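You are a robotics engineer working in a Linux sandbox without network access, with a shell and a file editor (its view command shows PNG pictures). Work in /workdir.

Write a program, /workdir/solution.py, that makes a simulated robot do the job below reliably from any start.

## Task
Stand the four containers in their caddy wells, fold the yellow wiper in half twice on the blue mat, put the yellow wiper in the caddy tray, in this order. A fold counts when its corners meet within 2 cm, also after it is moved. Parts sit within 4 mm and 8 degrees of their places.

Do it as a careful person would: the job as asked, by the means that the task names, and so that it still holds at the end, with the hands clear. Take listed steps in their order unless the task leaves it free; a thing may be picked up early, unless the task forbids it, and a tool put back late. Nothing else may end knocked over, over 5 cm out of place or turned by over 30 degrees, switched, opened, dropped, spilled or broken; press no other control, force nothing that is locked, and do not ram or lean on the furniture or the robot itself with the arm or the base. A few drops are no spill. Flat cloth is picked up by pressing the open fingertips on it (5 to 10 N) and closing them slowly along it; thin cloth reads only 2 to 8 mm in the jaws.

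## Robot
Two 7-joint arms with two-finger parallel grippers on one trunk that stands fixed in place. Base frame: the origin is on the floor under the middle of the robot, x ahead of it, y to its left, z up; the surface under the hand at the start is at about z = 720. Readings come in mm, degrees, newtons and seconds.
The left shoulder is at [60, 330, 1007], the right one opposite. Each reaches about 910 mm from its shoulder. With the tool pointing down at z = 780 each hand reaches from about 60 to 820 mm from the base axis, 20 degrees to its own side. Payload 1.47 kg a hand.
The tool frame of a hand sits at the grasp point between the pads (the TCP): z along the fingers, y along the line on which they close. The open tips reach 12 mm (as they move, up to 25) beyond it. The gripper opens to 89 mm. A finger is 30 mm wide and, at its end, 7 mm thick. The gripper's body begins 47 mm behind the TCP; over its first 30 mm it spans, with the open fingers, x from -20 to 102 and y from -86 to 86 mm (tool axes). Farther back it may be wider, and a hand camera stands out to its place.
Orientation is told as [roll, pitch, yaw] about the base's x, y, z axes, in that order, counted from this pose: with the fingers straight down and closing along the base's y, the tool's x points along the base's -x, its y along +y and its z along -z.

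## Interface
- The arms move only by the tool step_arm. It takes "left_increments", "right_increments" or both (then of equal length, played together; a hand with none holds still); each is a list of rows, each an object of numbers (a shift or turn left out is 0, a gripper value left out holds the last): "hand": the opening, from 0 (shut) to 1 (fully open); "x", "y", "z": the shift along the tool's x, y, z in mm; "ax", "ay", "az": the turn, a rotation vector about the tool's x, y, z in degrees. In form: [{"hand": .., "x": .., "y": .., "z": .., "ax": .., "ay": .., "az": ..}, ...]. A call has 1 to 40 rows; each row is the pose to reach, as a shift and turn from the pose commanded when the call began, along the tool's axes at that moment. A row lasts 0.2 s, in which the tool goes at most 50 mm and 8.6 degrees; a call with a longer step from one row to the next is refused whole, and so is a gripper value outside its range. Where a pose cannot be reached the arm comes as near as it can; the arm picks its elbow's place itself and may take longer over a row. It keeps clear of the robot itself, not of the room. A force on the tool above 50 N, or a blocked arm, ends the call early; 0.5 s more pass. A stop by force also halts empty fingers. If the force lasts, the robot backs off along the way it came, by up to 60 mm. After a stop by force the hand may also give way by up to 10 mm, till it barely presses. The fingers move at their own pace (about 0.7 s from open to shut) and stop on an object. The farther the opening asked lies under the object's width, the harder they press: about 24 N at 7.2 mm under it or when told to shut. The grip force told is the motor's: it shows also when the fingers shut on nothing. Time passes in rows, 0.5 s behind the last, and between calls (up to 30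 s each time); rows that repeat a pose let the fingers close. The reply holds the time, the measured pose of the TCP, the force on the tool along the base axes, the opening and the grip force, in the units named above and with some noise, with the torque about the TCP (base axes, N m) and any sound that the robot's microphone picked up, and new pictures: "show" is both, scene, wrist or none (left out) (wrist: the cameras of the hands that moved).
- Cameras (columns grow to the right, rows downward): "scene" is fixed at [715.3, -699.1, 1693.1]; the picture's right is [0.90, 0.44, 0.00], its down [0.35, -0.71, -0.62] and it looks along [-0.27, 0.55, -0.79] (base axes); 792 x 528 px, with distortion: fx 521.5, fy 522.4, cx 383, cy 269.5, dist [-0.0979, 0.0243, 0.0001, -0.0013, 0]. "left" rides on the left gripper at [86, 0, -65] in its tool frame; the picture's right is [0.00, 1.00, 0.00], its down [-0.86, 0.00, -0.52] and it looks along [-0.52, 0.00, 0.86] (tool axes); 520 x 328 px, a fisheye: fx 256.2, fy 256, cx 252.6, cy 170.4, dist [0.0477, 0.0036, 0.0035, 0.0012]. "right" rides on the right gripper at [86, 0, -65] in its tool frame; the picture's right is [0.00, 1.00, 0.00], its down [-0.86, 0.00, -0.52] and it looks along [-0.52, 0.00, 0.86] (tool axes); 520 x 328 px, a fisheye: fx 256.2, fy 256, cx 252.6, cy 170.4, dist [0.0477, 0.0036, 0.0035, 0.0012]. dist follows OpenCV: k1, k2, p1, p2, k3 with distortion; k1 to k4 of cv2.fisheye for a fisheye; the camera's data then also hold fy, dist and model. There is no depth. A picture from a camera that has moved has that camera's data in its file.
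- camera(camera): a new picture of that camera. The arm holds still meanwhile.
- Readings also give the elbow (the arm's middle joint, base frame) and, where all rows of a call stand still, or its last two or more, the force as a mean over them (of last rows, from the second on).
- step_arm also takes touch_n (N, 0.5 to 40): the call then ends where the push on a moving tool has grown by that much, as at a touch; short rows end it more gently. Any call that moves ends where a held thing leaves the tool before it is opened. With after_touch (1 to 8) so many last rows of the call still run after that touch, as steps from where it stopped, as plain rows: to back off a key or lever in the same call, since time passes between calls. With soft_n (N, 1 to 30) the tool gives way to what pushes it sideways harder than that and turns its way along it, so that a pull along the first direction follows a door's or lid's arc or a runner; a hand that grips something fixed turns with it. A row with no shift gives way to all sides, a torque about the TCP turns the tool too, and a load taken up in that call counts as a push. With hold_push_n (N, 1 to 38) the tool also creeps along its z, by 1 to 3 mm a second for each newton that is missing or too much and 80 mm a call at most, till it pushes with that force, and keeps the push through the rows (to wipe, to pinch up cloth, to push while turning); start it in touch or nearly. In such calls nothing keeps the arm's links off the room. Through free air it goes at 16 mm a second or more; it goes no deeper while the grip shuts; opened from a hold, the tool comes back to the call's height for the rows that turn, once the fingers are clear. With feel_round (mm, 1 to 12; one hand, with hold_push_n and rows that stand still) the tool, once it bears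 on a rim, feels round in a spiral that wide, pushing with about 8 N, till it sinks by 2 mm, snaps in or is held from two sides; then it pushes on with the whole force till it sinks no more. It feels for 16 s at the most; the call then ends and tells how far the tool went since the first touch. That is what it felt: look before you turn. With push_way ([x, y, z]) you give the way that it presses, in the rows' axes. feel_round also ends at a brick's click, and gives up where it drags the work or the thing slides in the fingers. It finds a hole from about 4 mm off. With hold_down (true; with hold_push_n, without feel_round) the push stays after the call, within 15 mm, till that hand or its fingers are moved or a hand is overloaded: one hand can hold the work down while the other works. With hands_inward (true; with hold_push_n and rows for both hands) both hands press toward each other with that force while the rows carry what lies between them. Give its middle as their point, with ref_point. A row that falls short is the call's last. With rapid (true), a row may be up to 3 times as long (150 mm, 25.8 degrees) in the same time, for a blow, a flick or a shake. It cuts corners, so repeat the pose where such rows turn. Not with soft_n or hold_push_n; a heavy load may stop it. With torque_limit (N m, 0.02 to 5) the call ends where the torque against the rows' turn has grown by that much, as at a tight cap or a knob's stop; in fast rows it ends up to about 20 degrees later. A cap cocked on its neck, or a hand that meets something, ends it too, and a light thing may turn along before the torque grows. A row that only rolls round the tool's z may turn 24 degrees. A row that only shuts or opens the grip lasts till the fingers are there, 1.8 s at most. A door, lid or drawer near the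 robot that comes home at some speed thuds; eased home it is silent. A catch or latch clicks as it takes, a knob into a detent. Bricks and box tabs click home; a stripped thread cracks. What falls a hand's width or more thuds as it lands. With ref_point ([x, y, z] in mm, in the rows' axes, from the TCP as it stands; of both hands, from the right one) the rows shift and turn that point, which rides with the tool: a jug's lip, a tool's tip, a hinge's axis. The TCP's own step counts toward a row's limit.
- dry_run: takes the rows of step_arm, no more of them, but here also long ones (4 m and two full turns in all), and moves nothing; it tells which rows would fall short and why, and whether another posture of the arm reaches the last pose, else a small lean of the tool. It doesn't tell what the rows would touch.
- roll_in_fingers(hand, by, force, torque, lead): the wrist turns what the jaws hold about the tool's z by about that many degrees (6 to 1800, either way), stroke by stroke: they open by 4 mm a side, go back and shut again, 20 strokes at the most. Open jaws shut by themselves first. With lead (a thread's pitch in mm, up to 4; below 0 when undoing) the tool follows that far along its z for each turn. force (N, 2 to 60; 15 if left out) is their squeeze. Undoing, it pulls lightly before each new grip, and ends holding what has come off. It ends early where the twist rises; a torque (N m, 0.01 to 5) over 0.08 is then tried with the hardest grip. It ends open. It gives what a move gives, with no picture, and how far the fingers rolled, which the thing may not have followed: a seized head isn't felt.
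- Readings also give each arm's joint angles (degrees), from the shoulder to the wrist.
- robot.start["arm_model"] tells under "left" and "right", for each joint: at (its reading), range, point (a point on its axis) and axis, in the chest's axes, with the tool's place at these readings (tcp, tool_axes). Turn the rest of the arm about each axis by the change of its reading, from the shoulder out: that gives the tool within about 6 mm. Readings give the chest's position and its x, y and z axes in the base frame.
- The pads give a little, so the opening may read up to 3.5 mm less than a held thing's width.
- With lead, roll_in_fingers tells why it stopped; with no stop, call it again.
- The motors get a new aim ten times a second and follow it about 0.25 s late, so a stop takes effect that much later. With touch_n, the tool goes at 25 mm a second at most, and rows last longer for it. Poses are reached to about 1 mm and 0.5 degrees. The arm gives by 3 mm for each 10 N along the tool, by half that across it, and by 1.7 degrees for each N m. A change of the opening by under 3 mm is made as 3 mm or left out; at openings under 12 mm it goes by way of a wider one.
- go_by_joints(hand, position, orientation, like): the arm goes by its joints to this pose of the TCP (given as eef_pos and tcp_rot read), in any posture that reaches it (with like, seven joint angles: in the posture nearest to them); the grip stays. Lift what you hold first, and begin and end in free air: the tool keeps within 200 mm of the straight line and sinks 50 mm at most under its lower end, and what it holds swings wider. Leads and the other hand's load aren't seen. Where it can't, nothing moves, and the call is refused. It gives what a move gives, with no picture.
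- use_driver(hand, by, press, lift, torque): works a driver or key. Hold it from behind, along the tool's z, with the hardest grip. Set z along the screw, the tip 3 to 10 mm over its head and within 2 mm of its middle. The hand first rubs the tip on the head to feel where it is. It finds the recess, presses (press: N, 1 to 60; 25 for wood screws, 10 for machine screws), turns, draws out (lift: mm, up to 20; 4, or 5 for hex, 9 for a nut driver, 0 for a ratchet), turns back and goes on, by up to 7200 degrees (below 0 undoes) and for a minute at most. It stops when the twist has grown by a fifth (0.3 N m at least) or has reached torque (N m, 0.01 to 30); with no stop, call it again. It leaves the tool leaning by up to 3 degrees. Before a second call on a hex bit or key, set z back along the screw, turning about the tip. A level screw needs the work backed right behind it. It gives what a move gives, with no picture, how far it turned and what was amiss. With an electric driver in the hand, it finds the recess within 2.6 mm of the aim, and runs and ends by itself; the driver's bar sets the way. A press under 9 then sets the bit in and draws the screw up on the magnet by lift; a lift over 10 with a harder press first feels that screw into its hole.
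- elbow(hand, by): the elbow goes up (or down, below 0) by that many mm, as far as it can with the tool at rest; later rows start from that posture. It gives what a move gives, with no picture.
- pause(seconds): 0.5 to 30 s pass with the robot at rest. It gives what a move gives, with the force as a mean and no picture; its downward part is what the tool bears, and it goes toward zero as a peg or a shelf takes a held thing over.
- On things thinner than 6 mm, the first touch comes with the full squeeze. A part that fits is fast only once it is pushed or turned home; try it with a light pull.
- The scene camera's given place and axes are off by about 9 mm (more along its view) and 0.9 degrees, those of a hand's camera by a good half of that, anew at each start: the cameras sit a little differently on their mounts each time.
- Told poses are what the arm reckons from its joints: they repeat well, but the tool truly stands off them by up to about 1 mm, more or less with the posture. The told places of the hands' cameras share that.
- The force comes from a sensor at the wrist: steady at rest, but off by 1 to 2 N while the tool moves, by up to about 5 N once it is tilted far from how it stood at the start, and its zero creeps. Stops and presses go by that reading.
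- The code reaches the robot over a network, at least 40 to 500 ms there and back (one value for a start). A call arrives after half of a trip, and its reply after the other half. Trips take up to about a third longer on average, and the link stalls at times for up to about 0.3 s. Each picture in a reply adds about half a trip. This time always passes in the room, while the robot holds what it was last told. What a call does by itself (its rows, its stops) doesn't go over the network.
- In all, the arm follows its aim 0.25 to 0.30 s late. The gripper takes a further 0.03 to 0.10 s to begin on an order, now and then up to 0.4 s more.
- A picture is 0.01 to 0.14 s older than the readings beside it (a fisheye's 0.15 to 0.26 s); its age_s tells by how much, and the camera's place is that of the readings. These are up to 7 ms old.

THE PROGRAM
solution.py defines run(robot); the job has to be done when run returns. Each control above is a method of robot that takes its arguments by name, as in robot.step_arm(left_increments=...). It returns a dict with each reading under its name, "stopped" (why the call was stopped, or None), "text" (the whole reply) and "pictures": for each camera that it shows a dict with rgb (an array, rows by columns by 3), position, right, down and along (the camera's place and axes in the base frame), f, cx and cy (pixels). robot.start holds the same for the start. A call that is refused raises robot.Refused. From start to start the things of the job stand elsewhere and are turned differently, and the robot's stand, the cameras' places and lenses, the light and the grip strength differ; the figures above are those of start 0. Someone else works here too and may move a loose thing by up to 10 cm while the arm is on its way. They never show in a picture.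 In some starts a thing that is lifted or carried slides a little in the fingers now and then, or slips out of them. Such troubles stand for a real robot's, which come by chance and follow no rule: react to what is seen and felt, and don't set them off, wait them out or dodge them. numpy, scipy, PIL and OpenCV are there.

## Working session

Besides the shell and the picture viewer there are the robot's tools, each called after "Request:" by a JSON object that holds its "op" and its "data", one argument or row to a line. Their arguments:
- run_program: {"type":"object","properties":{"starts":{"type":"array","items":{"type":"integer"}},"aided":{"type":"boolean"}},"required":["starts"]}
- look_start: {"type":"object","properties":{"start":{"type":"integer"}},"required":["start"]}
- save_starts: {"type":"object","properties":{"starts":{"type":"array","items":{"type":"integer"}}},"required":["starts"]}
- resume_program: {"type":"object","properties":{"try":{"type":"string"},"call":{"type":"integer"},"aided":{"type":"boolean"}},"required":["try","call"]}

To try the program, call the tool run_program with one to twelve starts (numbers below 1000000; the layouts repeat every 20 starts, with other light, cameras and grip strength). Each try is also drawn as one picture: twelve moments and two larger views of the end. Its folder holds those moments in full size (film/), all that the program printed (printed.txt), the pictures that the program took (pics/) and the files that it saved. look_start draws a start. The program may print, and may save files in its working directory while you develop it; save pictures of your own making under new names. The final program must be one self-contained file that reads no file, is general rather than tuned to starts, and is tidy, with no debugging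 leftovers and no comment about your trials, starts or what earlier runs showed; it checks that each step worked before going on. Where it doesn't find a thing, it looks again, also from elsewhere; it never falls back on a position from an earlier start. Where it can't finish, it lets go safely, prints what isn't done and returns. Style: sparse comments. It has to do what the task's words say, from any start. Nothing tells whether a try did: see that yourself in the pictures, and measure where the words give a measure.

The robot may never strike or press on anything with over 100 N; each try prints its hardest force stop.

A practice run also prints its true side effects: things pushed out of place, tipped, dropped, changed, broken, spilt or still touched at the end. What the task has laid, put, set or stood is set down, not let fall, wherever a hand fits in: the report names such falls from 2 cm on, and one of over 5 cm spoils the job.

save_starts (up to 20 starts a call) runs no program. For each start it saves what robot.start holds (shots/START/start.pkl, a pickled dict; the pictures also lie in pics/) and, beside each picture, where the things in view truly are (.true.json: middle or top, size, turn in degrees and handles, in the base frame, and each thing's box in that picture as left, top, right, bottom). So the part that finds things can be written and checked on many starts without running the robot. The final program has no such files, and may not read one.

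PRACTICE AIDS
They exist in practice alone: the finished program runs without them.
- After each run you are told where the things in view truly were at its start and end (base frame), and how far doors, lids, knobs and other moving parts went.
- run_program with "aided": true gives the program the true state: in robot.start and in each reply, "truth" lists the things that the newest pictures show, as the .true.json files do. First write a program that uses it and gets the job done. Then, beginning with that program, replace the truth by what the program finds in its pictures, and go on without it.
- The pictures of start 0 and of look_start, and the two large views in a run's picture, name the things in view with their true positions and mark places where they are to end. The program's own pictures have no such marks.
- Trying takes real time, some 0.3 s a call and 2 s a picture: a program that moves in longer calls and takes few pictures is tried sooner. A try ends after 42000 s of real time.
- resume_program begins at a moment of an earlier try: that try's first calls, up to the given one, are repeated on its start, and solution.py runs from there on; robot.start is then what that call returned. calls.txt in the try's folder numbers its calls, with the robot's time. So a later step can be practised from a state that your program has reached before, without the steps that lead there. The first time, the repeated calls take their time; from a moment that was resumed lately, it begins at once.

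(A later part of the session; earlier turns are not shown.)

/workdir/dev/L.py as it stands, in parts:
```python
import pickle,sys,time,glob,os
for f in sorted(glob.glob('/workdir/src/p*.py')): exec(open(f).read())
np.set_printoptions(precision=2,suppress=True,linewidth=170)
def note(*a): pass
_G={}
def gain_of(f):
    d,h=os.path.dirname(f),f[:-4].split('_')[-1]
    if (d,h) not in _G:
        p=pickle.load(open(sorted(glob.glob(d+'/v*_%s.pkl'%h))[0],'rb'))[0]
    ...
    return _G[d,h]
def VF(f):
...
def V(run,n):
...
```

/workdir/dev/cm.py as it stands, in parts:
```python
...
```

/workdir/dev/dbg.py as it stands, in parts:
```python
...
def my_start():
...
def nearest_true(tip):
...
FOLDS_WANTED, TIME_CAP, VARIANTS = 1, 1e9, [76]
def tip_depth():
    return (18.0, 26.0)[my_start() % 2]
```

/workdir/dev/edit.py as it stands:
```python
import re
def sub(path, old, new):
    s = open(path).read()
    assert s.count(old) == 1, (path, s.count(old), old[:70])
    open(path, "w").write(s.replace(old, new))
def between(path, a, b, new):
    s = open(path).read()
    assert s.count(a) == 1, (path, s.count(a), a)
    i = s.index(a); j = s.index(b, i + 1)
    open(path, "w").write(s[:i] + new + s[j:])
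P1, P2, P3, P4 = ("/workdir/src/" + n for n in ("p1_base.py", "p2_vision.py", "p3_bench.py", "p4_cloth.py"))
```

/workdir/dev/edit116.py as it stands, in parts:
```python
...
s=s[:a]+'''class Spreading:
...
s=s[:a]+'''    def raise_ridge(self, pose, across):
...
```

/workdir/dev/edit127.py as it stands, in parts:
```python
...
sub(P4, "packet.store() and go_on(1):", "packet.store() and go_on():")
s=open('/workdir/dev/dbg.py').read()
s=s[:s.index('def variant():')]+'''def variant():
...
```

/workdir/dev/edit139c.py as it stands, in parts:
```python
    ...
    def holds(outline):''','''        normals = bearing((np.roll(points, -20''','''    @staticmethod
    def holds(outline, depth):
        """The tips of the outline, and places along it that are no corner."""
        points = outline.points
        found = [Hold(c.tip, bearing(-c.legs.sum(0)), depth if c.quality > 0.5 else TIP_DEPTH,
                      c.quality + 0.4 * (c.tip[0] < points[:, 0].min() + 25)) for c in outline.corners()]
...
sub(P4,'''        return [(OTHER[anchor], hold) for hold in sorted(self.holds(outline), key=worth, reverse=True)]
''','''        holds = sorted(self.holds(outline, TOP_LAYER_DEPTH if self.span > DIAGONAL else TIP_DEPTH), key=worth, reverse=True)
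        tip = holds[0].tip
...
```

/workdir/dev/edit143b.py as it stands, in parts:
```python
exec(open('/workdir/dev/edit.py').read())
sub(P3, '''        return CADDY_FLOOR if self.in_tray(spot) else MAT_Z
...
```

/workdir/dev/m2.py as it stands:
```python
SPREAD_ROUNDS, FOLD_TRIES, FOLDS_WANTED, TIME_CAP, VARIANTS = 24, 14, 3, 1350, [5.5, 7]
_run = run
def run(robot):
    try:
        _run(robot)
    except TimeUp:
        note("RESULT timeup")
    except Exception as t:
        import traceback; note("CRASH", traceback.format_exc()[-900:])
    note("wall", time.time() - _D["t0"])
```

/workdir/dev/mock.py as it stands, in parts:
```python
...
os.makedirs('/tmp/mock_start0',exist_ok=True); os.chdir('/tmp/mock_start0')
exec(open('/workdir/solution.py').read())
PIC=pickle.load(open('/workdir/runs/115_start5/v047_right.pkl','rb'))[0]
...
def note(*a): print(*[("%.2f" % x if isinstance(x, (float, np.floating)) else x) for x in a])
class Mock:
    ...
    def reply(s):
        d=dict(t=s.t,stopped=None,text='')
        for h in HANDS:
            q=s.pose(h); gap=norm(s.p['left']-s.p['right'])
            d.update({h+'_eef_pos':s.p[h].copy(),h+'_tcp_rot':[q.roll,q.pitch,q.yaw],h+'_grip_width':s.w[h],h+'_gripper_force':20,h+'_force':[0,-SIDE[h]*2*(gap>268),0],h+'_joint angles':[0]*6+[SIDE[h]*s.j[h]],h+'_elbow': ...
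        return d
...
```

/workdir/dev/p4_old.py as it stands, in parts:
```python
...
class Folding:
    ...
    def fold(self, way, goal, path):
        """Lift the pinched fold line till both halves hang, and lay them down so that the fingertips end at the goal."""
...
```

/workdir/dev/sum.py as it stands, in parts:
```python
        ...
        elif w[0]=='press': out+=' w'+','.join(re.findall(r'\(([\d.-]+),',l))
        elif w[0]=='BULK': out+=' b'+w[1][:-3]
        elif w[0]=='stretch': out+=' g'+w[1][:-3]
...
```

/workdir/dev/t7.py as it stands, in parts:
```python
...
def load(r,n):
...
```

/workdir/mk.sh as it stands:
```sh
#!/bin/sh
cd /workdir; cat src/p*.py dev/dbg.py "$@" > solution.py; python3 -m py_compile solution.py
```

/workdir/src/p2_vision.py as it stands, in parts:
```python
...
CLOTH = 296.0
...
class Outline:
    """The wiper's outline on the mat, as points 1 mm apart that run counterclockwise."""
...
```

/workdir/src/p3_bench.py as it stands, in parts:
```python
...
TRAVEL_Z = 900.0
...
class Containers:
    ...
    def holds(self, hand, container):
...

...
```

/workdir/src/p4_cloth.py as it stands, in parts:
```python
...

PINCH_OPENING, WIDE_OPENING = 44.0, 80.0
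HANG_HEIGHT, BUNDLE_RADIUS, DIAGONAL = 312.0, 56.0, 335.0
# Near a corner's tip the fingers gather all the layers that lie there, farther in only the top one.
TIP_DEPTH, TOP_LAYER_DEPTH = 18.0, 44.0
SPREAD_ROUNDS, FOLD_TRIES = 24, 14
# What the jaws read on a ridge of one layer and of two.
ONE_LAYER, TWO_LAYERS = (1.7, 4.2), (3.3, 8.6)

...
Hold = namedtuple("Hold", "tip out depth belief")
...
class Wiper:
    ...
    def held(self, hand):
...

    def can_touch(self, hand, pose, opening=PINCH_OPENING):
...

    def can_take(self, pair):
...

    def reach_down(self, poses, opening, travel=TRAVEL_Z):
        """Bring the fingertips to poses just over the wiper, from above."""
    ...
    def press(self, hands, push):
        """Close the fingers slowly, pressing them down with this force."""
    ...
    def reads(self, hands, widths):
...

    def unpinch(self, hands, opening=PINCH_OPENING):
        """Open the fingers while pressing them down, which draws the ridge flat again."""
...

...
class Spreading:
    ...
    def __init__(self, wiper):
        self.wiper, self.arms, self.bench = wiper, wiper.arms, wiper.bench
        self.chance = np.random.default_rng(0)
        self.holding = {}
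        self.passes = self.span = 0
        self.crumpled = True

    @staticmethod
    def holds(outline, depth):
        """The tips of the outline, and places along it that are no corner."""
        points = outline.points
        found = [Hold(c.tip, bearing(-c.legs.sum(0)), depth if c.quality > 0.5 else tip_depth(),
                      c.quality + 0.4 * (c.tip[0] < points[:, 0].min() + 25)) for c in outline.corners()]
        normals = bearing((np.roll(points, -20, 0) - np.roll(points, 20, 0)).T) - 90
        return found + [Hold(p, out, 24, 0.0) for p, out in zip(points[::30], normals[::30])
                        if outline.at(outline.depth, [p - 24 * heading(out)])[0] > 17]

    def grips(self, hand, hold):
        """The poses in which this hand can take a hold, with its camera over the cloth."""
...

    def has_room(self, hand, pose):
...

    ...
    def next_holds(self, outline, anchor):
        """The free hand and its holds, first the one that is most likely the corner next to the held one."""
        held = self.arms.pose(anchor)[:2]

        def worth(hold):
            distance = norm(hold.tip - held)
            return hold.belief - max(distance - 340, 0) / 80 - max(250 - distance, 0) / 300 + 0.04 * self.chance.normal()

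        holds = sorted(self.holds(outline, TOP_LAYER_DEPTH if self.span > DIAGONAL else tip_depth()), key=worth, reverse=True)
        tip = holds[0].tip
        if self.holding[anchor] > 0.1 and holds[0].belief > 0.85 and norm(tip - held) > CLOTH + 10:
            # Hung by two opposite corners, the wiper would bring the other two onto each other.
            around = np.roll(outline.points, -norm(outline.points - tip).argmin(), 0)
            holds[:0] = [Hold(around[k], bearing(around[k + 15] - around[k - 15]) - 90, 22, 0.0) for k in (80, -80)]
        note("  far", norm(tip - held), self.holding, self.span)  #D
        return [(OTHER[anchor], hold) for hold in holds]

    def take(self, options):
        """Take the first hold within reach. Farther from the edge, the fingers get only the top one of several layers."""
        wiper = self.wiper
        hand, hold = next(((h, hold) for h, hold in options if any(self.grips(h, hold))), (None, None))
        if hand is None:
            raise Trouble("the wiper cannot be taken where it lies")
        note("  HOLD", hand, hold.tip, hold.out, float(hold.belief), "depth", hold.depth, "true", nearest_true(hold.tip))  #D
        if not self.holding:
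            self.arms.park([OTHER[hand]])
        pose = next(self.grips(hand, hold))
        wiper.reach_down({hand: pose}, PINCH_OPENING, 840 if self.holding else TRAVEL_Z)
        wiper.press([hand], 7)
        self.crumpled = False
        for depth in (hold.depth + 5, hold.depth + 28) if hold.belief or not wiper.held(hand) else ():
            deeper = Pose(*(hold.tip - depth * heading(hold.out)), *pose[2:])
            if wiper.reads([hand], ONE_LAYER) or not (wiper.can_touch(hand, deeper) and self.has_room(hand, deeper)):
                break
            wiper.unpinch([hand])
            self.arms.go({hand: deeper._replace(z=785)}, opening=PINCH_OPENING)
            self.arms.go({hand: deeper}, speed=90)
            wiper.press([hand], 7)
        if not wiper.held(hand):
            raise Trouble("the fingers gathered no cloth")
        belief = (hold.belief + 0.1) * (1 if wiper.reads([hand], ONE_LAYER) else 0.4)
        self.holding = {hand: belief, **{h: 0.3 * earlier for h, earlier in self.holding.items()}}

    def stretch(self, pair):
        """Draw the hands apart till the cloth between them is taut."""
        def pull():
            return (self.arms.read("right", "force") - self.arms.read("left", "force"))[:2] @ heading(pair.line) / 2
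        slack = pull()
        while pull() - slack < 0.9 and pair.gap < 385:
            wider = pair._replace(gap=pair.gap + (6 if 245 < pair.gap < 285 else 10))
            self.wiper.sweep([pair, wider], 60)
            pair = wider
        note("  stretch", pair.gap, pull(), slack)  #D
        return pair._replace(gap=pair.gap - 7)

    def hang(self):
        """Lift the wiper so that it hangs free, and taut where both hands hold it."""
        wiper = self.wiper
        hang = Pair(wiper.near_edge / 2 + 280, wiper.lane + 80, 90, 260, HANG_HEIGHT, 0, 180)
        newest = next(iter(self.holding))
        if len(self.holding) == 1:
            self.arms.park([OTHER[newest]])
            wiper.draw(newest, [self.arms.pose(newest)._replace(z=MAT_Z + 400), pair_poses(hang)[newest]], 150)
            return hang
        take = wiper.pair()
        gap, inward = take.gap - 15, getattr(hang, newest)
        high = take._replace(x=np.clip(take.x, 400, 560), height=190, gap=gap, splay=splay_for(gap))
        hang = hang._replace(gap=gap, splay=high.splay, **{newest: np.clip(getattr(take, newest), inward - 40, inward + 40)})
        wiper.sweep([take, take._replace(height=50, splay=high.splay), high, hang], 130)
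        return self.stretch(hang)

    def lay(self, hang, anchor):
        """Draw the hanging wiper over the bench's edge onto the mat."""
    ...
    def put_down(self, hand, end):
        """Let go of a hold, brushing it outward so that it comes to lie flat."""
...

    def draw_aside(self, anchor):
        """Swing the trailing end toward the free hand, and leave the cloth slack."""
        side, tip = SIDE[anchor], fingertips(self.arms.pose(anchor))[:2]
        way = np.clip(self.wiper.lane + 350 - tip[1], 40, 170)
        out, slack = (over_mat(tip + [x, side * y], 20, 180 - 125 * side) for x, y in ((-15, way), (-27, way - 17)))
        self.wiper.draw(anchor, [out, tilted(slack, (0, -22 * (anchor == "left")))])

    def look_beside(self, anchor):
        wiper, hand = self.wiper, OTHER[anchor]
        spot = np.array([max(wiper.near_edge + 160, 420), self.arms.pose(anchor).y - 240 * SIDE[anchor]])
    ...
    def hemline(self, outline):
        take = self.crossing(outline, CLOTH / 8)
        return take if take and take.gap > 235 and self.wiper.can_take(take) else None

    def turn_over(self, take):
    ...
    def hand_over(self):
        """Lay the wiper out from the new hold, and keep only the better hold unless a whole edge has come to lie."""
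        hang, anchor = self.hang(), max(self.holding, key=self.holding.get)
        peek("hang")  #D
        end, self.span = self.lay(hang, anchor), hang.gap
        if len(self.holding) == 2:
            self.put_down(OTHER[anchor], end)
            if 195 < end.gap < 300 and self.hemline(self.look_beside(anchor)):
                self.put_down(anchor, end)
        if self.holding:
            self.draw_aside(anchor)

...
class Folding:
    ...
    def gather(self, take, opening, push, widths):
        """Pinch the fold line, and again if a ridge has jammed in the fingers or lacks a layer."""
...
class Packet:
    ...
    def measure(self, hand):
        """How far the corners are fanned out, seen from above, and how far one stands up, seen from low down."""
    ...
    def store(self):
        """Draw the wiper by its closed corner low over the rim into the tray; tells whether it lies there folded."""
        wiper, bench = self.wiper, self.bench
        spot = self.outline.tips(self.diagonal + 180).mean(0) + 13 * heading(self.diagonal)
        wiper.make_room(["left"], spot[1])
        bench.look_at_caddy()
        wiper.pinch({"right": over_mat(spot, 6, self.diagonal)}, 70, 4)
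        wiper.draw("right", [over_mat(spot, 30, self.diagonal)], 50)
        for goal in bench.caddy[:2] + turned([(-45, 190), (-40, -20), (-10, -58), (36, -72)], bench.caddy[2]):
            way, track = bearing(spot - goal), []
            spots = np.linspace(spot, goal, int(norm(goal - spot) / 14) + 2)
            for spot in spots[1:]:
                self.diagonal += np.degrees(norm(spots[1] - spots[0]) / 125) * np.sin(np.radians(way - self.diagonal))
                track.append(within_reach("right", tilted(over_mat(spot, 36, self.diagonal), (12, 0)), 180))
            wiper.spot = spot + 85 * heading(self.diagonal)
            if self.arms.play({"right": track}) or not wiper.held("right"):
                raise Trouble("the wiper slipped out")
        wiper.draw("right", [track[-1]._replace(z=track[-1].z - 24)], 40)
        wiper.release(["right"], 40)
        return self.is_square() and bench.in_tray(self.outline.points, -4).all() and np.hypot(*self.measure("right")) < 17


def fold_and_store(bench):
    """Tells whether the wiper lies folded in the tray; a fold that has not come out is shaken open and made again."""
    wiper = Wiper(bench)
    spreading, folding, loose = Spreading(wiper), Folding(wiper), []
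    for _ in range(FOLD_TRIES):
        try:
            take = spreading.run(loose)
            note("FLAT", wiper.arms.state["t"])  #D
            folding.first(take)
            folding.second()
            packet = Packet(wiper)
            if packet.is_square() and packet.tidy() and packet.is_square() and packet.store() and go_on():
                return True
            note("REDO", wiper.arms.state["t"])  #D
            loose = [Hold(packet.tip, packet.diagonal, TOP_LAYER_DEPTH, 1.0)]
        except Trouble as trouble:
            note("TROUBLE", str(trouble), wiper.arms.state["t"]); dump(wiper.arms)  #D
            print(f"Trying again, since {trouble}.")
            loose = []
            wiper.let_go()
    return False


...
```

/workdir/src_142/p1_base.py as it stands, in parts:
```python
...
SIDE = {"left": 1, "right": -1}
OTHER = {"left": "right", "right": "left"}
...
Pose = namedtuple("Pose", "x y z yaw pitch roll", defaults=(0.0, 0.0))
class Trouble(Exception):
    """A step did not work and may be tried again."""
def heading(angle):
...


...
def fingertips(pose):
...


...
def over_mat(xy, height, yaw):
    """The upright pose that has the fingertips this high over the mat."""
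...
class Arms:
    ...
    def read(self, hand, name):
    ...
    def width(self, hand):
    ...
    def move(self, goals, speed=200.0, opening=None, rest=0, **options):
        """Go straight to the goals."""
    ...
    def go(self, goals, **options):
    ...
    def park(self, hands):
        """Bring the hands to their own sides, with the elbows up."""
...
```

```bash
cd /workdir; grep "TRY\|CRASH\|Trouble" runs/145_start41/log.txt; python3 dev/cm.py 300 145
```

```text
TRY 24 7 180 w 1.10 1.10 [11. 11. 13. 20.]
TRY 30 7 90 w 2.20 2.20 [ 5.  5.  4. 29.]
TRY 36 7 135 w 4.30 1.40 [ 1.  2.  2. 32.]
TRY 44 7 180 w 2.50 2.20 [3. 3. 4. 9.]
TRY 24 4.50 135 w 0.00 0.00 [1. 1. 1. 3.]
TRY 30 4.50 180 w 2.20 2.20 [ 3.  3.  3. 23.]
TRY 36 4.50 90 w 2.20 2.20 [1. 1. 2. 5.]
TRY 44 4.50 135 w 2.20 2.20 [ 2.  3.  2. 14.]
TRY 24 7 180 w 2.20 2.20 [ 4.  4.  4. 13.]
TRY 30 7 135 w 7.60 2.20 [ 9.  9. 10.  6.]
TRY 36 7 180 w 2.50 2.50 [ 3.  3.  4. 21.]
TRY 44 7 90 w 2.20 2.20 [ 4.  3.  5. 15.]
TRY 24 4.50 135 w 0.00 0.00 [2. 1. 2. 7.]
TRY 30 4.50 180 w 5.80 2.20 [ 4.  4.  4. 22.]
TRY 36 4.50 135 w 7.90 2.20 [ 3.  2.  2. 13.]
TRY 44 4.50 180 w 3.60 3.20 [ 4.  4. 25. 21.]
```

View /workdir/dev/m.png

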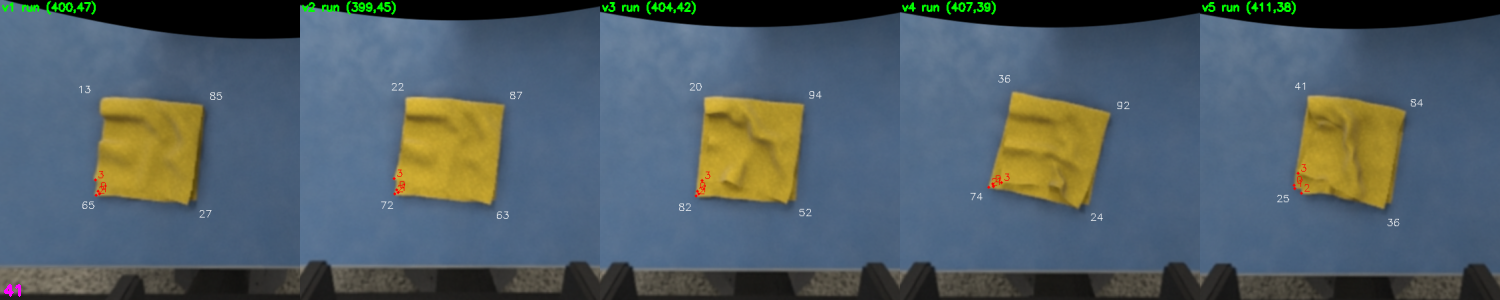

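```bash
cd /workdir; cat > dev/t29.py <<'E'
exec(open('/workdir/dev/L.py').read())
import re
for f in sorted(glob.glob('/workdir/runs/1[34][278]_start*/log.txt')):
    run=f.split('/')[-2]; L=open(f).read().split('\n'); v=None
    for i,l in enumerate(L):
        w=l.split()
        if len(w)>2 and w[0]=='T' and w[1][0]=='v': v=int(w[1][1:]); C=np.array(eval(w[3]))
        if l.startswith('  T turn hang'):
            nxt=[x for x in L[i:] if x.startswith(('FLAT','  HOLD')) or x.startswith('  T turn hang') and x is not l][:1]
            o=Outline(V(run,v)[0],C[:,:2].mean(0),0)
            print(run,v,'depth %.0f area %.2f'%(o.depth.max(),o.mask.sum()/CLOTH**2),[x[:6] for x in nxt])
E
python3 dev/t29.py | sort -k6 -n; python3 -c "
import pickle; s=pickle.load(open('/workdir/shots/0/start.pkl','rb')); print([j['range'] for j in s['arm_model']['right']['joints']] if 'joints' in s['arm_model']['right'] else s['arm_model']['right'])"
```

```text
142_start43 46 depth 73 area 0.46 ['  HOLD']
138_start36 65 depth 97 area 0.57 ['  HOLD']
137_start22 79 depth 96 area 0.61 ['FLAT 1']
142_start45 72 depth 102 area 0.63 ['  HOLD']
142_start45 59 depth 118 area 0.64 ['  HOLD']
138_start32 53 depth 107 area 0.65 ['FLAT 4']
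137_start31 46 depth 117 area 0.67 ['FLAT 5']
138_start34 65 depth 114 area 0.67 ['FLAT 7']
138_start33 72 depth 120 area 0.69 ['FLAT 1']
142_start46 78 depth 117 area 0.69 ['FLAT 1']
138_start39 76 depth 118 area 0.70 ['FLAT 1']
142_start47 98 depth 120 area 0.70 ['FLAT 1']
137_start21 44 depth 119 area 0.71 ['FLAT 3']
142_start51 54 depth 122 area 0.72 ['FLAT 4']
138_start38 121 depth 117 area 0.73 ['FLAT 1']
142_start41 75 depth 114 area 0.73 ['FLAT 1']
137_start37 67 depth 124 area 0.74 ['FLAT 6']
137_start33 60 depth 114 area 0.75 ['FLAT 6']
138_start27 92 depth 125 area 0.76 ['FLAT 1']
138_start30 59 depth 125 area 0.76 ['FLAT 4']
142_start48 74 depth 125 area 0.76 ['FLAT 5']
137_start28 72 depth 126 area 0.77 ['FLAT 8']
138_start39 57 depth 123 area 0.78 ['FLAT 5']
142_start43 66 depth 126 area 0.78 ['FLAT 1']
142_start45 76 depth 122 area 0.78 ['FLAT 1']
142_start49 53 depth 124 area 0.78 ['FLAT 4']
138_start27 62 depth 125 area 0.79 ['FLAT 5']
138_start34 77 depth 124 area 0.79 ['FLAT 1']
138_start20 98 depth 126 area 0.80 ['FLAT 9']
142_start41 85 depth 127 area 0.80 ['FLAT 1']
137_start22 66 depth 132 area 0.81 ['FLAT 6']
138_start20 83 depth 126 area 0.81 ['FLAT 6']
142_start47 73 depth 130 area 0.82 ['FLAT 6']
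137_start24 62 depth 131 area 0.83 ['FLAT 7']
138_start26 47 depth 129 area 0.83 ['FLAT 4']
138_start36 49 depth 129 area 0.83 ['FLAT 4']
137_start25 70 depth 132 area 0.84 ['FLAT 7']
138_start30 71 depth 130 area 0.84 ['FLAT 1']
{'at': [83.22, -20.27, -51.09, 121.35, -16.46, 72.39, -140.99], 'range': [[-175.0, 175.0], [-116.0, 118.0], [-175.0, 175.0], [-3.0, 181.0], [-175.0, 175.0], [-95.0, 178.0], [-175.0, 175.0]], 'point': [[60.0, -330.0, 0.0], [60.0, -330.0, 0.0], [48.0, -430.8, 274.9], [92.2, -404.9, 286.3], [377.1, -202.2, 253.6], [377.1, -202.2, 253.6], [436.2, -154.4, 156.7]], 'axis': [[0.0, 0.0, 1.0], [-0.993, 0.118, 0.0], [-0.0409, -0.344, 0.9381], [-0.5376, 0.799, 0.2696], [0.7405, 0.6002, -0.3022], [-0.6298, 0.7767, -0.0006], [0.0006, -0.0002, -1.0]], 'slides': [False, False, False, False, False, False, False], 'tcp': [436.3, -154.4, 6.9], 'tool_axes': [[-1.0, -0.0005, -0.0006], [-0.0005, 1.0, -0.0002], [0.0006, -0.0002, -1.0]]}
```

```bash
cd /workdir; cat > dev/edit146.py <<'E'
exec(open('/workdir/dev/edit.py').read())
sub(P4, "PINCH_OPENING, WIDE_OPENING = 44.0, 80.0", "NARROW_OPENING, PINCH_OPENING, WIDE_OPENING = 33.0, 44.0, 80.0")
sub(P4, "# Near a corner's tip the fingers gather all the layers that lie there, farther in only the top one.",
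        "# Near a corner's tip the fingers gather all the layers that lie there, a narrow pinch farther in only the top one.")
sub(P4, "depth if c.quality > 0.5 else tip_depth(),", "depth if c.quality > 0.5 else TIP_DEPTH,")
sub(P4, "if self.span > DIAGONAL else tip_depth())", "if self.span > DIAGONAL else TIP_DEPTH)")
sub(P4, "if self.holding[anchor] > 0.1 and holds[0].belief > 0.85", "if by_side() and self.holding[anchor] > 0.1 and holds[0].belief > 0.85")
sub(P4, "        self.crumpled = True\n", "        self.crumpled, self.flapped = True, False\n")
between(P4, "    def take(self, options):", "    def stretch(", '''    def gather(self, hand, hold):
        """Pinch a hold, farther and farther in till the fingers have a single layer."""
        wiper, arms, pose = self.wiper, self.arms, next(self.grips(hand, hold))
        for depth in hold.depth + np.array([0, 5, 28, 50]):
            spot = Pose(*(hold.tip - depth * heading(hold.out)), *pose[2:])
            opening = PINCH_OPENING if depth < TOP_LAYER_DEPTH else NARROW_OPENING
            if depth == hold.depth:
                wiper.reach_down({hand: spot}, opening, 840 if self.holding else TRAVEL_Z)
            elif wiper.can_touch(hand, spot) and self.has_room(hand, spot):
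                arms.move({hand: arms.pose(hand)._replace(z=spot.z)})
                wiper.unpinch([hand])
                arms.go({hand: spot._replace(z=785)}, opening=opening)
                arms.go({hand: spot}, speed=90)
            else:
                break
            wiper.press([hand], 7)
            arms.move({hand: spot._replace(z=spot.z + 22)}, speed=60)
            note("  lifted", depth, arms.width(hand))  #D
            single = wiper.reads([hand], ONE_LAYER if opening == PINCH_OPENING else TOP_LAYER)
            if single or self.crumpled and wiper.held(hand):
                break
        if not wiper.held(hand):
            raise Trouble("the fingers gathered no cloth")
        return single

    def take(self, options):
        """Take the first of these holds that is within reach."""
        hand, hold = next(((h, hold) for h, hold in options if any(self.grips(h, hold))), (None, None))
        if hand is None:
            raise Trouble("the wiper cannot be taken where it lies")
        note("  HOLD", hand, hold.tip, hold.out, float(hold.belief), "depth", hold.depth, "true", nearest_true(hold.tip))  #D
        if not self.holding:
            self.arms.park([OTHER[hand]])
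        belief = (hold.belief + 0.1) * (1 if self.gather(hand, hold) else 0.4)
        self.holding = {hand: belief, **{h: 0.3 * earlier for h, earlier in self.holding.items()}}
        self.crumpled = False

''')
sub(P4, '''# What the jaws read on a ridge of one layer and of two.
ONE_LAYER, TWO_LAYERS = (1.7, 4.2), (3.3, 8.6)''', '''# What the jaws read on a small and on a full ridge of one layer, and on one of two layers.
TOP_LAYER, ONE_LAYER, TWO_LAYERS = (1.7, 3.1), (1.7, 4.2), (3.3, 8.6)''')
sub(P4, '''        hang = hang._replace(gap=gap, splay=high.splay, **{newest: np.clip(getattr(take, newest), inward - 40, inward + 40)})
''', '''        if self.flapped:
            hang = hang._replace(left=185, right=0)
        hang = hang._replace(gap=gap, splay=high.splay, **{newest: np.clip(getattr(take, newest), inward - 40, inward + 40)})
''')
sub(P4, '''        """Swing the trailing end toward the free hand, and leave the cloth slack."""
        side, tip = SIDE[anchor], fingertips(self.arms.pose(anchor))[:2]
        way = np.clip(self.wiper.lane + 350 - tip[1], 40, 170)
        out, slack = (over_mat(tip + [x, side * y], 20, 180 - 125 * side) for x, y in ((-15, way), (-27, way - 17)))
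''', '''        """Swing the trailing end toward the free hand, and leave the cloth slack.

        An edge that was held at both ends lies folded over as a flap; turning the held corner inward undoes that fold.
        """
        side, tip = SIDE[anchor], fingertips(self.arms.pose(anchor))[:2]
        way, yaw = np.clip(self.wiper.lane + 350 - tip[1], 40, 170), 180 + side * (60 if self.flapped else -125)
        out, slack = (over_mat(tip + [x, side * y], 20, yaw) for x, y in ((-15, way), (-27, way - 17)))
''')
sub(P4, '''        return take if take and take.gap > 235 and self.wiper.can_take(take) else None
''', '''        wide = take and take.gap > 235 and outline.mask.sum() > 0.6 * CLOTH ** 2
        return take if wide and self.wiper.can_take(take) else None
''')
sub(P4, '''        end, self.span = self.lay(hang, anchor), hang.gap
        if len(self.holding) == 2:
            self.put_down(OTHER[anchor], end)
            if 195 < end.gap < 300 and self.hemline(self.look_beside(anchor)):
                self.put_down(anchor, end)
''', '''        end, self.span, self.flapped = self.lay(hang, anchor), hang.gap, False
        if len(self.holding) == 2:
            self.put_down(OTHER[anchor], end)
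            if 185 < end.gap < 300:
                outline = self.look_beside(anchor)
                self.flapped = end.gap < 255 and outline.depth.max() > 85
                note("  FLAP", self.flapped, outline.depth.max(), bool(self.hemline(outline)))  #D
                if self.hemline(outline):
                    self.put_down(anchor, end)
''')
sub(P4, "            loose = [Hold(packet.tip, packet.diagonal, TOP_LAYER_DEPTH, 1.0)]\n",
 "            loose = [Hold(packet.tip + 66 * heading(packet.diagonal - 135), packet.diagonal, 50, 0.0) if by_side() else Hold(packet.tip, packet.diagonal, TOP_LAYER_DEPTH, 1.0)]\n")
sub(P4, 'np.hypot(*self.measure("right")) < 17', 'np.hypot(*self.measure("right")) < 18.5')
s=open('/workdir/dev/dbg.py').read().replace('''def tip_depth():
    return (18.0, 26.0)[my_start() % 2]''','''def by_side():
    return my_start() % 2''')
open('/workdir/dev/dbg.py','w').write(s)
s=open('/workdir/dev/sum.py').read().replace("        elif w[0]=='BULK'","        elif w[0]=='lifted': out+='>'+w[2][:-1]\n        elif w[0]=='FLAP': out+=' OK' if w[3]=='True' else ' F' if w[1]=='True' else ''\n        elif w[0]=='BULK'")
open('/workdir/dev/sum.py','w').write(s)
E
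python3 dev/edit146.py; sed -i '1s/.*/SPREAD_ROUNDS, FOLD_TRIES, FOLDS_WANTED, TIME_CAP, VARIANTS = 24, 14, 3, 1350, [6]/' dev/m2.py; ./mk.sh dev/m2.py; python3 dev/mock.py "[(430,70),(630,-30),(430,-130)]" 4 2>&1 | grep -v "press\|lifted\|rect\|  far\|BULK" | cut -c1-260 | head -90
```

```text
===== 430 70
ROUND 0 t 0 {}
  HOLD left [427.9 182.2] 59.18 0.00 depth 24 true None
ROUND 1 t 37.10 {'left': 0.04000000000000001}
  HOLD right [339.3 169.3] -174.89 1.37 depth 18.00 true None
  stretch 269.94 2.00 0.00
  FLAP False 81.04 False
ROUND 2 t 75.40 {'right': np.float64(1.467451882382343)}
  HOLD left [339.1 220.3] 174.80 1.39 depth 18.00 true None
  stretch 271.17 2.00 0.00
  FLAP False 81.34 False
ROUND 3 t 145.30 {'left': np.float64(0.5951345076820734)}
  HOLD right [339.3 213.5] -174.89 1.37 depth 18.00 true None
  stretch 269.94 2.00 0.00
  FLAP False 129.00 True
     WARN [('right', 'gap', 4)] [[360, 395, 1031, 180, 19, 0], [574, 131, 756, -130, 0, 0]] ['round', 'hand_over', 'put_down', 'move']
     WARN [('right', 'gap', 4)] [[360, 395, 1031, 180, 19, 0], [574, 131, 756, -130, 0, 0]] ['round', 'hand_over', 'put_down', 'release']
ROUND 4 t 182.60 {}
  midline? 293.84 263.95 252.12 [451.  286.2  90.  235.9   8.  180.  180.    0.    0. ]
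ROUND 5 t 208.60 {}
  midline? 291.73 292.47 292.43 [453.6 148.7  93.3 264.5   8.  180.  180.    0.    0. ]
FLAT 214.00
VARIANT 6
     WARN [('hands', 6)] [[389, 193, 792, -78, -1, 0], [413, 81, 792, 102, -1, 0]] ['pinch', 'reach_down', 'go', 'move']
     WARN [('hands', 6)] [[389, 193, 747, -78, -1, 0], [413, 81, 747, 102, -1, 0]] ['pinch', 'reach_down', 'go', 'move']
     WARN [('hands', 6)] [[389, 193, 747, -78, -1, 0], [413, 81, 747, 102, -1, 0]] ['g', 'second', 'gather', 'pinch']
     WARN [('hands', 6)] [[389, 193, 747, -78, -1, 0], [413, 81, 747, 102, -1, 0]] ['fold_and_store', 'g', 'second', 'gather']
     WARN [('hands', 6)] [[389, 193, 765, -78, -1, 0], [413, 81, 765, 102, -1, 0]] ['gather', 'unpinch', 'rise', 'move']
     WARN [('hands', 6)] [[389, 193, 790, -78, -1, 0], [413, 81, 790, 102, -1, 0]] ['gather', 'unpinch', 'rise', 'move']
     WARN [('hands', 6)] [[389, 193, 900, -78, -1, 0], [413, 81, 900, 102, -1, 0]] ['pinch', 'reach_down', 'rise', 'move']
     WARN [('hands', 6)] [[389, 193, 792, -78, -1, 0], [413, 81, 792, 102, -1, 0]] ['pinch', 'reach_down', 'go', 'move']
     WARN [('hands', 6)] [[389, 193, 747, -78, -1, 0], [413, 81, 747, 102, -1, 0]] ['pinch', 'reach_down', 'go', 'move']
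     WARN [('hands', 6)] [[389, 193, 747, -78, -1, 0], [413, 81, 747, 102, -1, 0]] ['g', 'second', 'gather', 'pinch']
     WARN [('hands', 6)] [[389, 193, 747, -78, -1, 0], [413, 81, 747, 102, -1, 0]] ['fold_and_store', 'g', 'second', 'gather']
     WARN [('hands', 6)] [[389, 193, 765, -78, -1, 0], [413, 81, 765, 102, -1, 0]] ['gather', 'unpinch', 'rise', 'move']
     WARN [('hands', 6)] [[389, 193, 790, -78, -1, 0], [413, 81, 790, 102, -1, 0]] ['gather', 'unpinch', 'rise', 'move']
     WARN [('hands', 6)] [[389, 193, 900, -78, -1, 0], [413, 81, 900, 102, -1, 0]] ['pinch', 'reach_down', 'rise', 'move']
     WARN [('hands', 6)] [[389, 193, 792, -78, -1, 0], [413, 81, 792, 102, -1, 0]] ['pinch', 'reach_down', 'go', 'move']
     WARN [('hands', 6)] [[389, 193, 747, -78, -1, 0], [413, 81, 747, 102, -1, 0]] ['pinch', 'reach_down', 'go', 'move']
     WARN [('hands', 6)] [[389, 193, 747, -78, -1, 0], [413, 81, 747, 102, -1, 0]] ['g', 'second', 'gather', 'pinch']
     WARN [('hands', 7), ('right', 'wrist', -160), ('right', 'wrist', -170)] [[322, 198, 754, -89, -4, -30], [322, 81, 754, 89, -4, 30]] ['fold_and_store', 'g', 'second', 'sweep']
  PACKET size [147.5 147.5] stagger 3.50 heel 2.87 diagonal 134.94 true None
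  MEASURE v14 fan 1.87 curl 1.24 back 0 true None
  PLAIN 0.00 29.00
  PACKET size [145.5 147. ] stagger 2.50 heel 1.76 diagonal 135.04 true None
  PACKET size [146. 146.] stagger 2.50 heel 2.93 diagonal 115.25 true None
  MEASURE v19 fan 2.83 curl -2.02 back 0 true None
  PLAIN 0.00 11.57
PASSED 1
True 364.5000000000003
===== 630 -30
ROUND 0 t 0 {}
  HOLD left [627.9  82.2] 59.18 0.00 depth 24 true None
ROUND 1 t 35.90 {'left': 0.04000000000000001}
  HOLD right [514.1  70.3] -175.63 1.38 depth 18.00 true None
  stretch 269.66 2.00 0.00
  FLAP False 80.78 False
ROUND 2 t 73.00 {'right': np.float64(1.4833111346255863)}
  HOLD left [514. 120.] 175.30 1.38 depth 18.00 true None
  stretch 269.88 2.00 0.00
  FLAP False 81.27 False
ROUND 3 t 108.30 {'left': np.float64(1.483077306111098)}
  HOLD right [514.1 113.2] -175.63 1.38 depth 18.00 true None
  stretch 269.66 2.00 0.00
  FLAP False 128.14 True
ROUND 4 t 144.80 {}
  midline? 293.84 263.95 252.12 [626.  186.4  90.  235.9   8.  180.  180.    0.    0. ]
ROUND 5 t 171.00 {}
  midline? 291.73 292.47 292.43 [628.6  49.   93.3 264.5   8.  180.  180.    0.    0. ]
FLAT 177.00
VARIANT 6
     WARN [('hands', 6)] [[589, 218, 792, -78, -1, 0], [613, 106, 792, 102, -1, 0]] ['pinch', 'reach_down', 'go', 'move']
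     WARN [('hands', 6)] [[589, 218, 747, -78, -1, 0], [613, 106, 747, 102, -1, 0]] ['pinch', 'reach_down', 'go', 'move']
     WARN [('hands', 6)] [[589, 218, 747, -78, -1, 0], [613, 106, 747, 102, -1, 0]] ['g', 'second', 'gather', 'pinch']
     WARN [('hands', 7)] [[497, 99, 771, -89, -4, -27], [497, -19, 771, 89, -4, 27]] ['fold_and_store', 'g', 'second', 'sweep']
  PACKET size [147.5 147.5] stagger 3.50 heel 2.87 diagonal 134.94 true None
  MEASURE v33 fan 1.88 curl 1.86 back 0 true None
  PLAIN 0.00 40.04
  PACKET size [145.5 147. ] stagger 2.50 heel 1.76 diagonal 135.04 true None
  PACKET size [146. 146.] stagger 2.50 heel 2.93 diagonal 115.25 true None
  MEASURE v38 fan 2.83 curl -2.02 back 0 true None
  PLAIN 0.00 11.57
PASSED 2
True 313.3000000000002
===== 430 -130
ROUND 0 t 0 {}
  HOLD left [427.9 -17.8] 59.18 0.00 depth 24 true None
ROUND 1 t 36.10 {'left': 0.1}
  HOLD right [339.3  69.6] -174.89 1.37 depth 18.00 true None
  stretch 269.94 2.00 0.00
```

```bash
cd /workdir; sed "s|exec(open('/workdir/solution.py').read())|exec(open('/workdir/solution.py').read().replace('outline.depth.max() > 85','outline.depth.max() > 70'))|; s/(gap>268)/(gap>245)/" dev/mock.py > dev/mock2.py; python3 dev/mock2.py "[(430,70),(630,-30),(430,-130)]" 5 2>&1 | grep -v "press\|lifted\|rect\|  far\|BULK\|'hands', 6\|PLAIN\|PACKET\|MEAS\|stretch" | cut -c1-230 | head -70
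```

```text
===== 430 70
ROUND 0 t 0 {}
  HOLD left [427.9 182.2] 59.18 0.00 depth 24 true None
ROUND 1 t 37.10 {'left': 0.1}
  HOLD right [339.3 169.3] -174.89 1.37 depth 18.00 true None
ROUND 2 t 96.00 {'right': np.float64(1.467451882382343)}
  HOLD left [339.1 220.3] 174.80 1.39 depth 44.00 true None
  FLAP True 81.04 False
ROUND 3 t 165.00 {'left': np.float64(0.5951345076820731)}
  HOLD right [339.3 186. ] -174.89 1.37 depth 18.00 true None
ROUND 4 t 221.90 {'right': np.float64(1.4674518823823428)}
  HOLD left [339.1 220.3] 174.80 1.39 depth 44.00 true None
  FLAP True 129.00 True
     WARN [('left', 'gap', 4)] [[574, 275, 756, 130, 0, 0], [360, 11, 1031, 180, 19, 0]] ['round', 'hand_over', 'put_down', 'move']
     WARN [('left', 'gap', 4)] [[574, 275, 756, 130, 0, 0], [360, 11, 1031, 180, 19, 0]] ['round', 'hand_over', 'put_down', 'release']
ROUND 5 t 291.30 {}
  midline? 293.84 263.95 252.12 [451.  133.1  90.  235.9   8.  180.  180.    0.    0. ]
ROUND 6 t 318.10 {}
  midline? 291.73 292.47 292.43 [453.6 148.7  93.3 264.5   8.  180.  180.    0.    0. ]
FLAT 323.50
VARIANT 6
     WARN [('hands', 7), ('right', 'wrist', -160), ('right', 'wrist', -170)] [[322, 198, 754, -89, -4, -30], [322, 81, 754, 89, -4, 30]] ['fold_and_store', 'g', 'second', 'sweep']
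PASSED 1
True 447.00000000000006
===== 630 -30
ROUND 0 t 0 {}
  HOLD left [627.9  82.2] 59.18 0.00 depth 24 true None
ROUND 1 t 35.90 {'left': 0.1}
  HOLD right [514.1  70.3] -175.63 1.38 depth 18.00 true None
  FLAP True 81.25 False
ROUND 2 t 104.20 {'right': np.float64(0.5933244538502346)}
  HOLD left [514. 120.] 175.30 1.38 depth 18.00 true None
  FLAP True 81.27 False
ROUND 3 t 170.70 {'left': np.float64(0.5932309224444392)}
  HOLD right [514.1  90.5] -175.63 1.38 depth 18.00 true None
ROUND 4 t 214.20 {'right': np.float64(1.4833111346255863)}
  HOLD left [444.1 121.3] 173.45 1.38 depth 44.00 true None
  FLAP True 129.00 True
ROUND 5 t 282.80 {}
  midline? 293.84 263.95 252.12 [626.   32.7  90.  235.9   8.  180.  180.    0.    0. ]
ROUND 6 t 309.60 {}
  midline? 291.73 292.47 292.43 [628.6  49.   93.3 264.5   8.  180.  180.    0.    0. ]
FLAT 315.60
VARIANT 6
     WARN [('hands', 7)] [[497, 99, 771, -89, -4, -27], [497, -19, 771, 89, -4, 27]] ['fold_and_store', 'g', 'second', 'sweep']
PASSED 2
True 440.6999999999999
===== 430 -130
ROUND 0 t 0 {}
  HOLD left [427.9 -17.8] 59.18 0.00 depth 24 true None
ROUND 1 t 36.10 {'left': 0.1}
  HOLD right [339.3  69.6] -174.89 1.37 depth 18.00 true None
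  FLAP True 80.96 False
ROUND 2 t 105.00 {'right': np.float64(0.586980752952937)}
  HOLD left [339.1 120.6] 174.80 1.39 depth 18.00 true None
ROUND 3 t 160.20 {'left': np.float64(1.4878362692051827)}
  HOLD right [339.3 114.6] -174.89 1.37 depth 44.00 true None
  FLAP True 81.02 False
ROUND 4 t 229.80 {'right': np.float64(0.586980752952937)}
  HOLD left [339.1 120.6] 174.80 1.39 depth 18.00 true None
ROUND 5 t 273.70 {'left': np.float64(1.4878362692051827)}
  HOLD right [339.3 114.6] -174.89 1.37 depth 44.00 true None
  FLAP True 129.03 True
     WARN [('right', 'gap', 4)] [[360, 295, 1031, 180, 19, 0], [574, 31, 756, -130, 0, 0]] ['round', 'hand_over', 'put_down', 'move']
     WARN [('right', 'gap', 4)] [[360, 295, 1031, 180, 19, 0], [574, 31, 756, -130, 0, 0]] ['round', 'hand_over', 'put_down', 'release']
ROUND 6 t 343.70 {}
  midline? 291.73 292.47 292.43 [453.6 174.3  93.3 264.5   8.  180.  180.    0.    0. ]
FLAT 347.90
VARIANT 6
     WARN [('hands', 7)] [[322, 99, 754, -89, -4, -30], [322, -19, 754, 89, -4, 30]] ['fold_and_store', 'g', 'second', 'sweep']
```

```bash
cd /workdir; ls; cat mk.sh; head -5 dev/m2.py; wc -l src/*.py solution.py
```

```text
__pycache__
dev
mk.sh
pics
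runs
shots
solution.py
src
src_142
start0
#!/bin/sh
cd /workdir; cat src/p*.py dev/dbg.py "$@" > solution.py; python3 -m py_compile solution.py
SPREAD_ROUNDS, FOLD_TRIES, FOLDS_WANTED, TIME_CAP, VARIANTS = 24, 14, 3, 1350, [6]
_run = run
def run(robot):
    try:
        _run(robot)
   281 src/p1_base.py
   441 src/p2_vision.py
   568 src/p3_bench.py
   660 src/p4_cloth.py
  2083 solution.py
  4033 total
```

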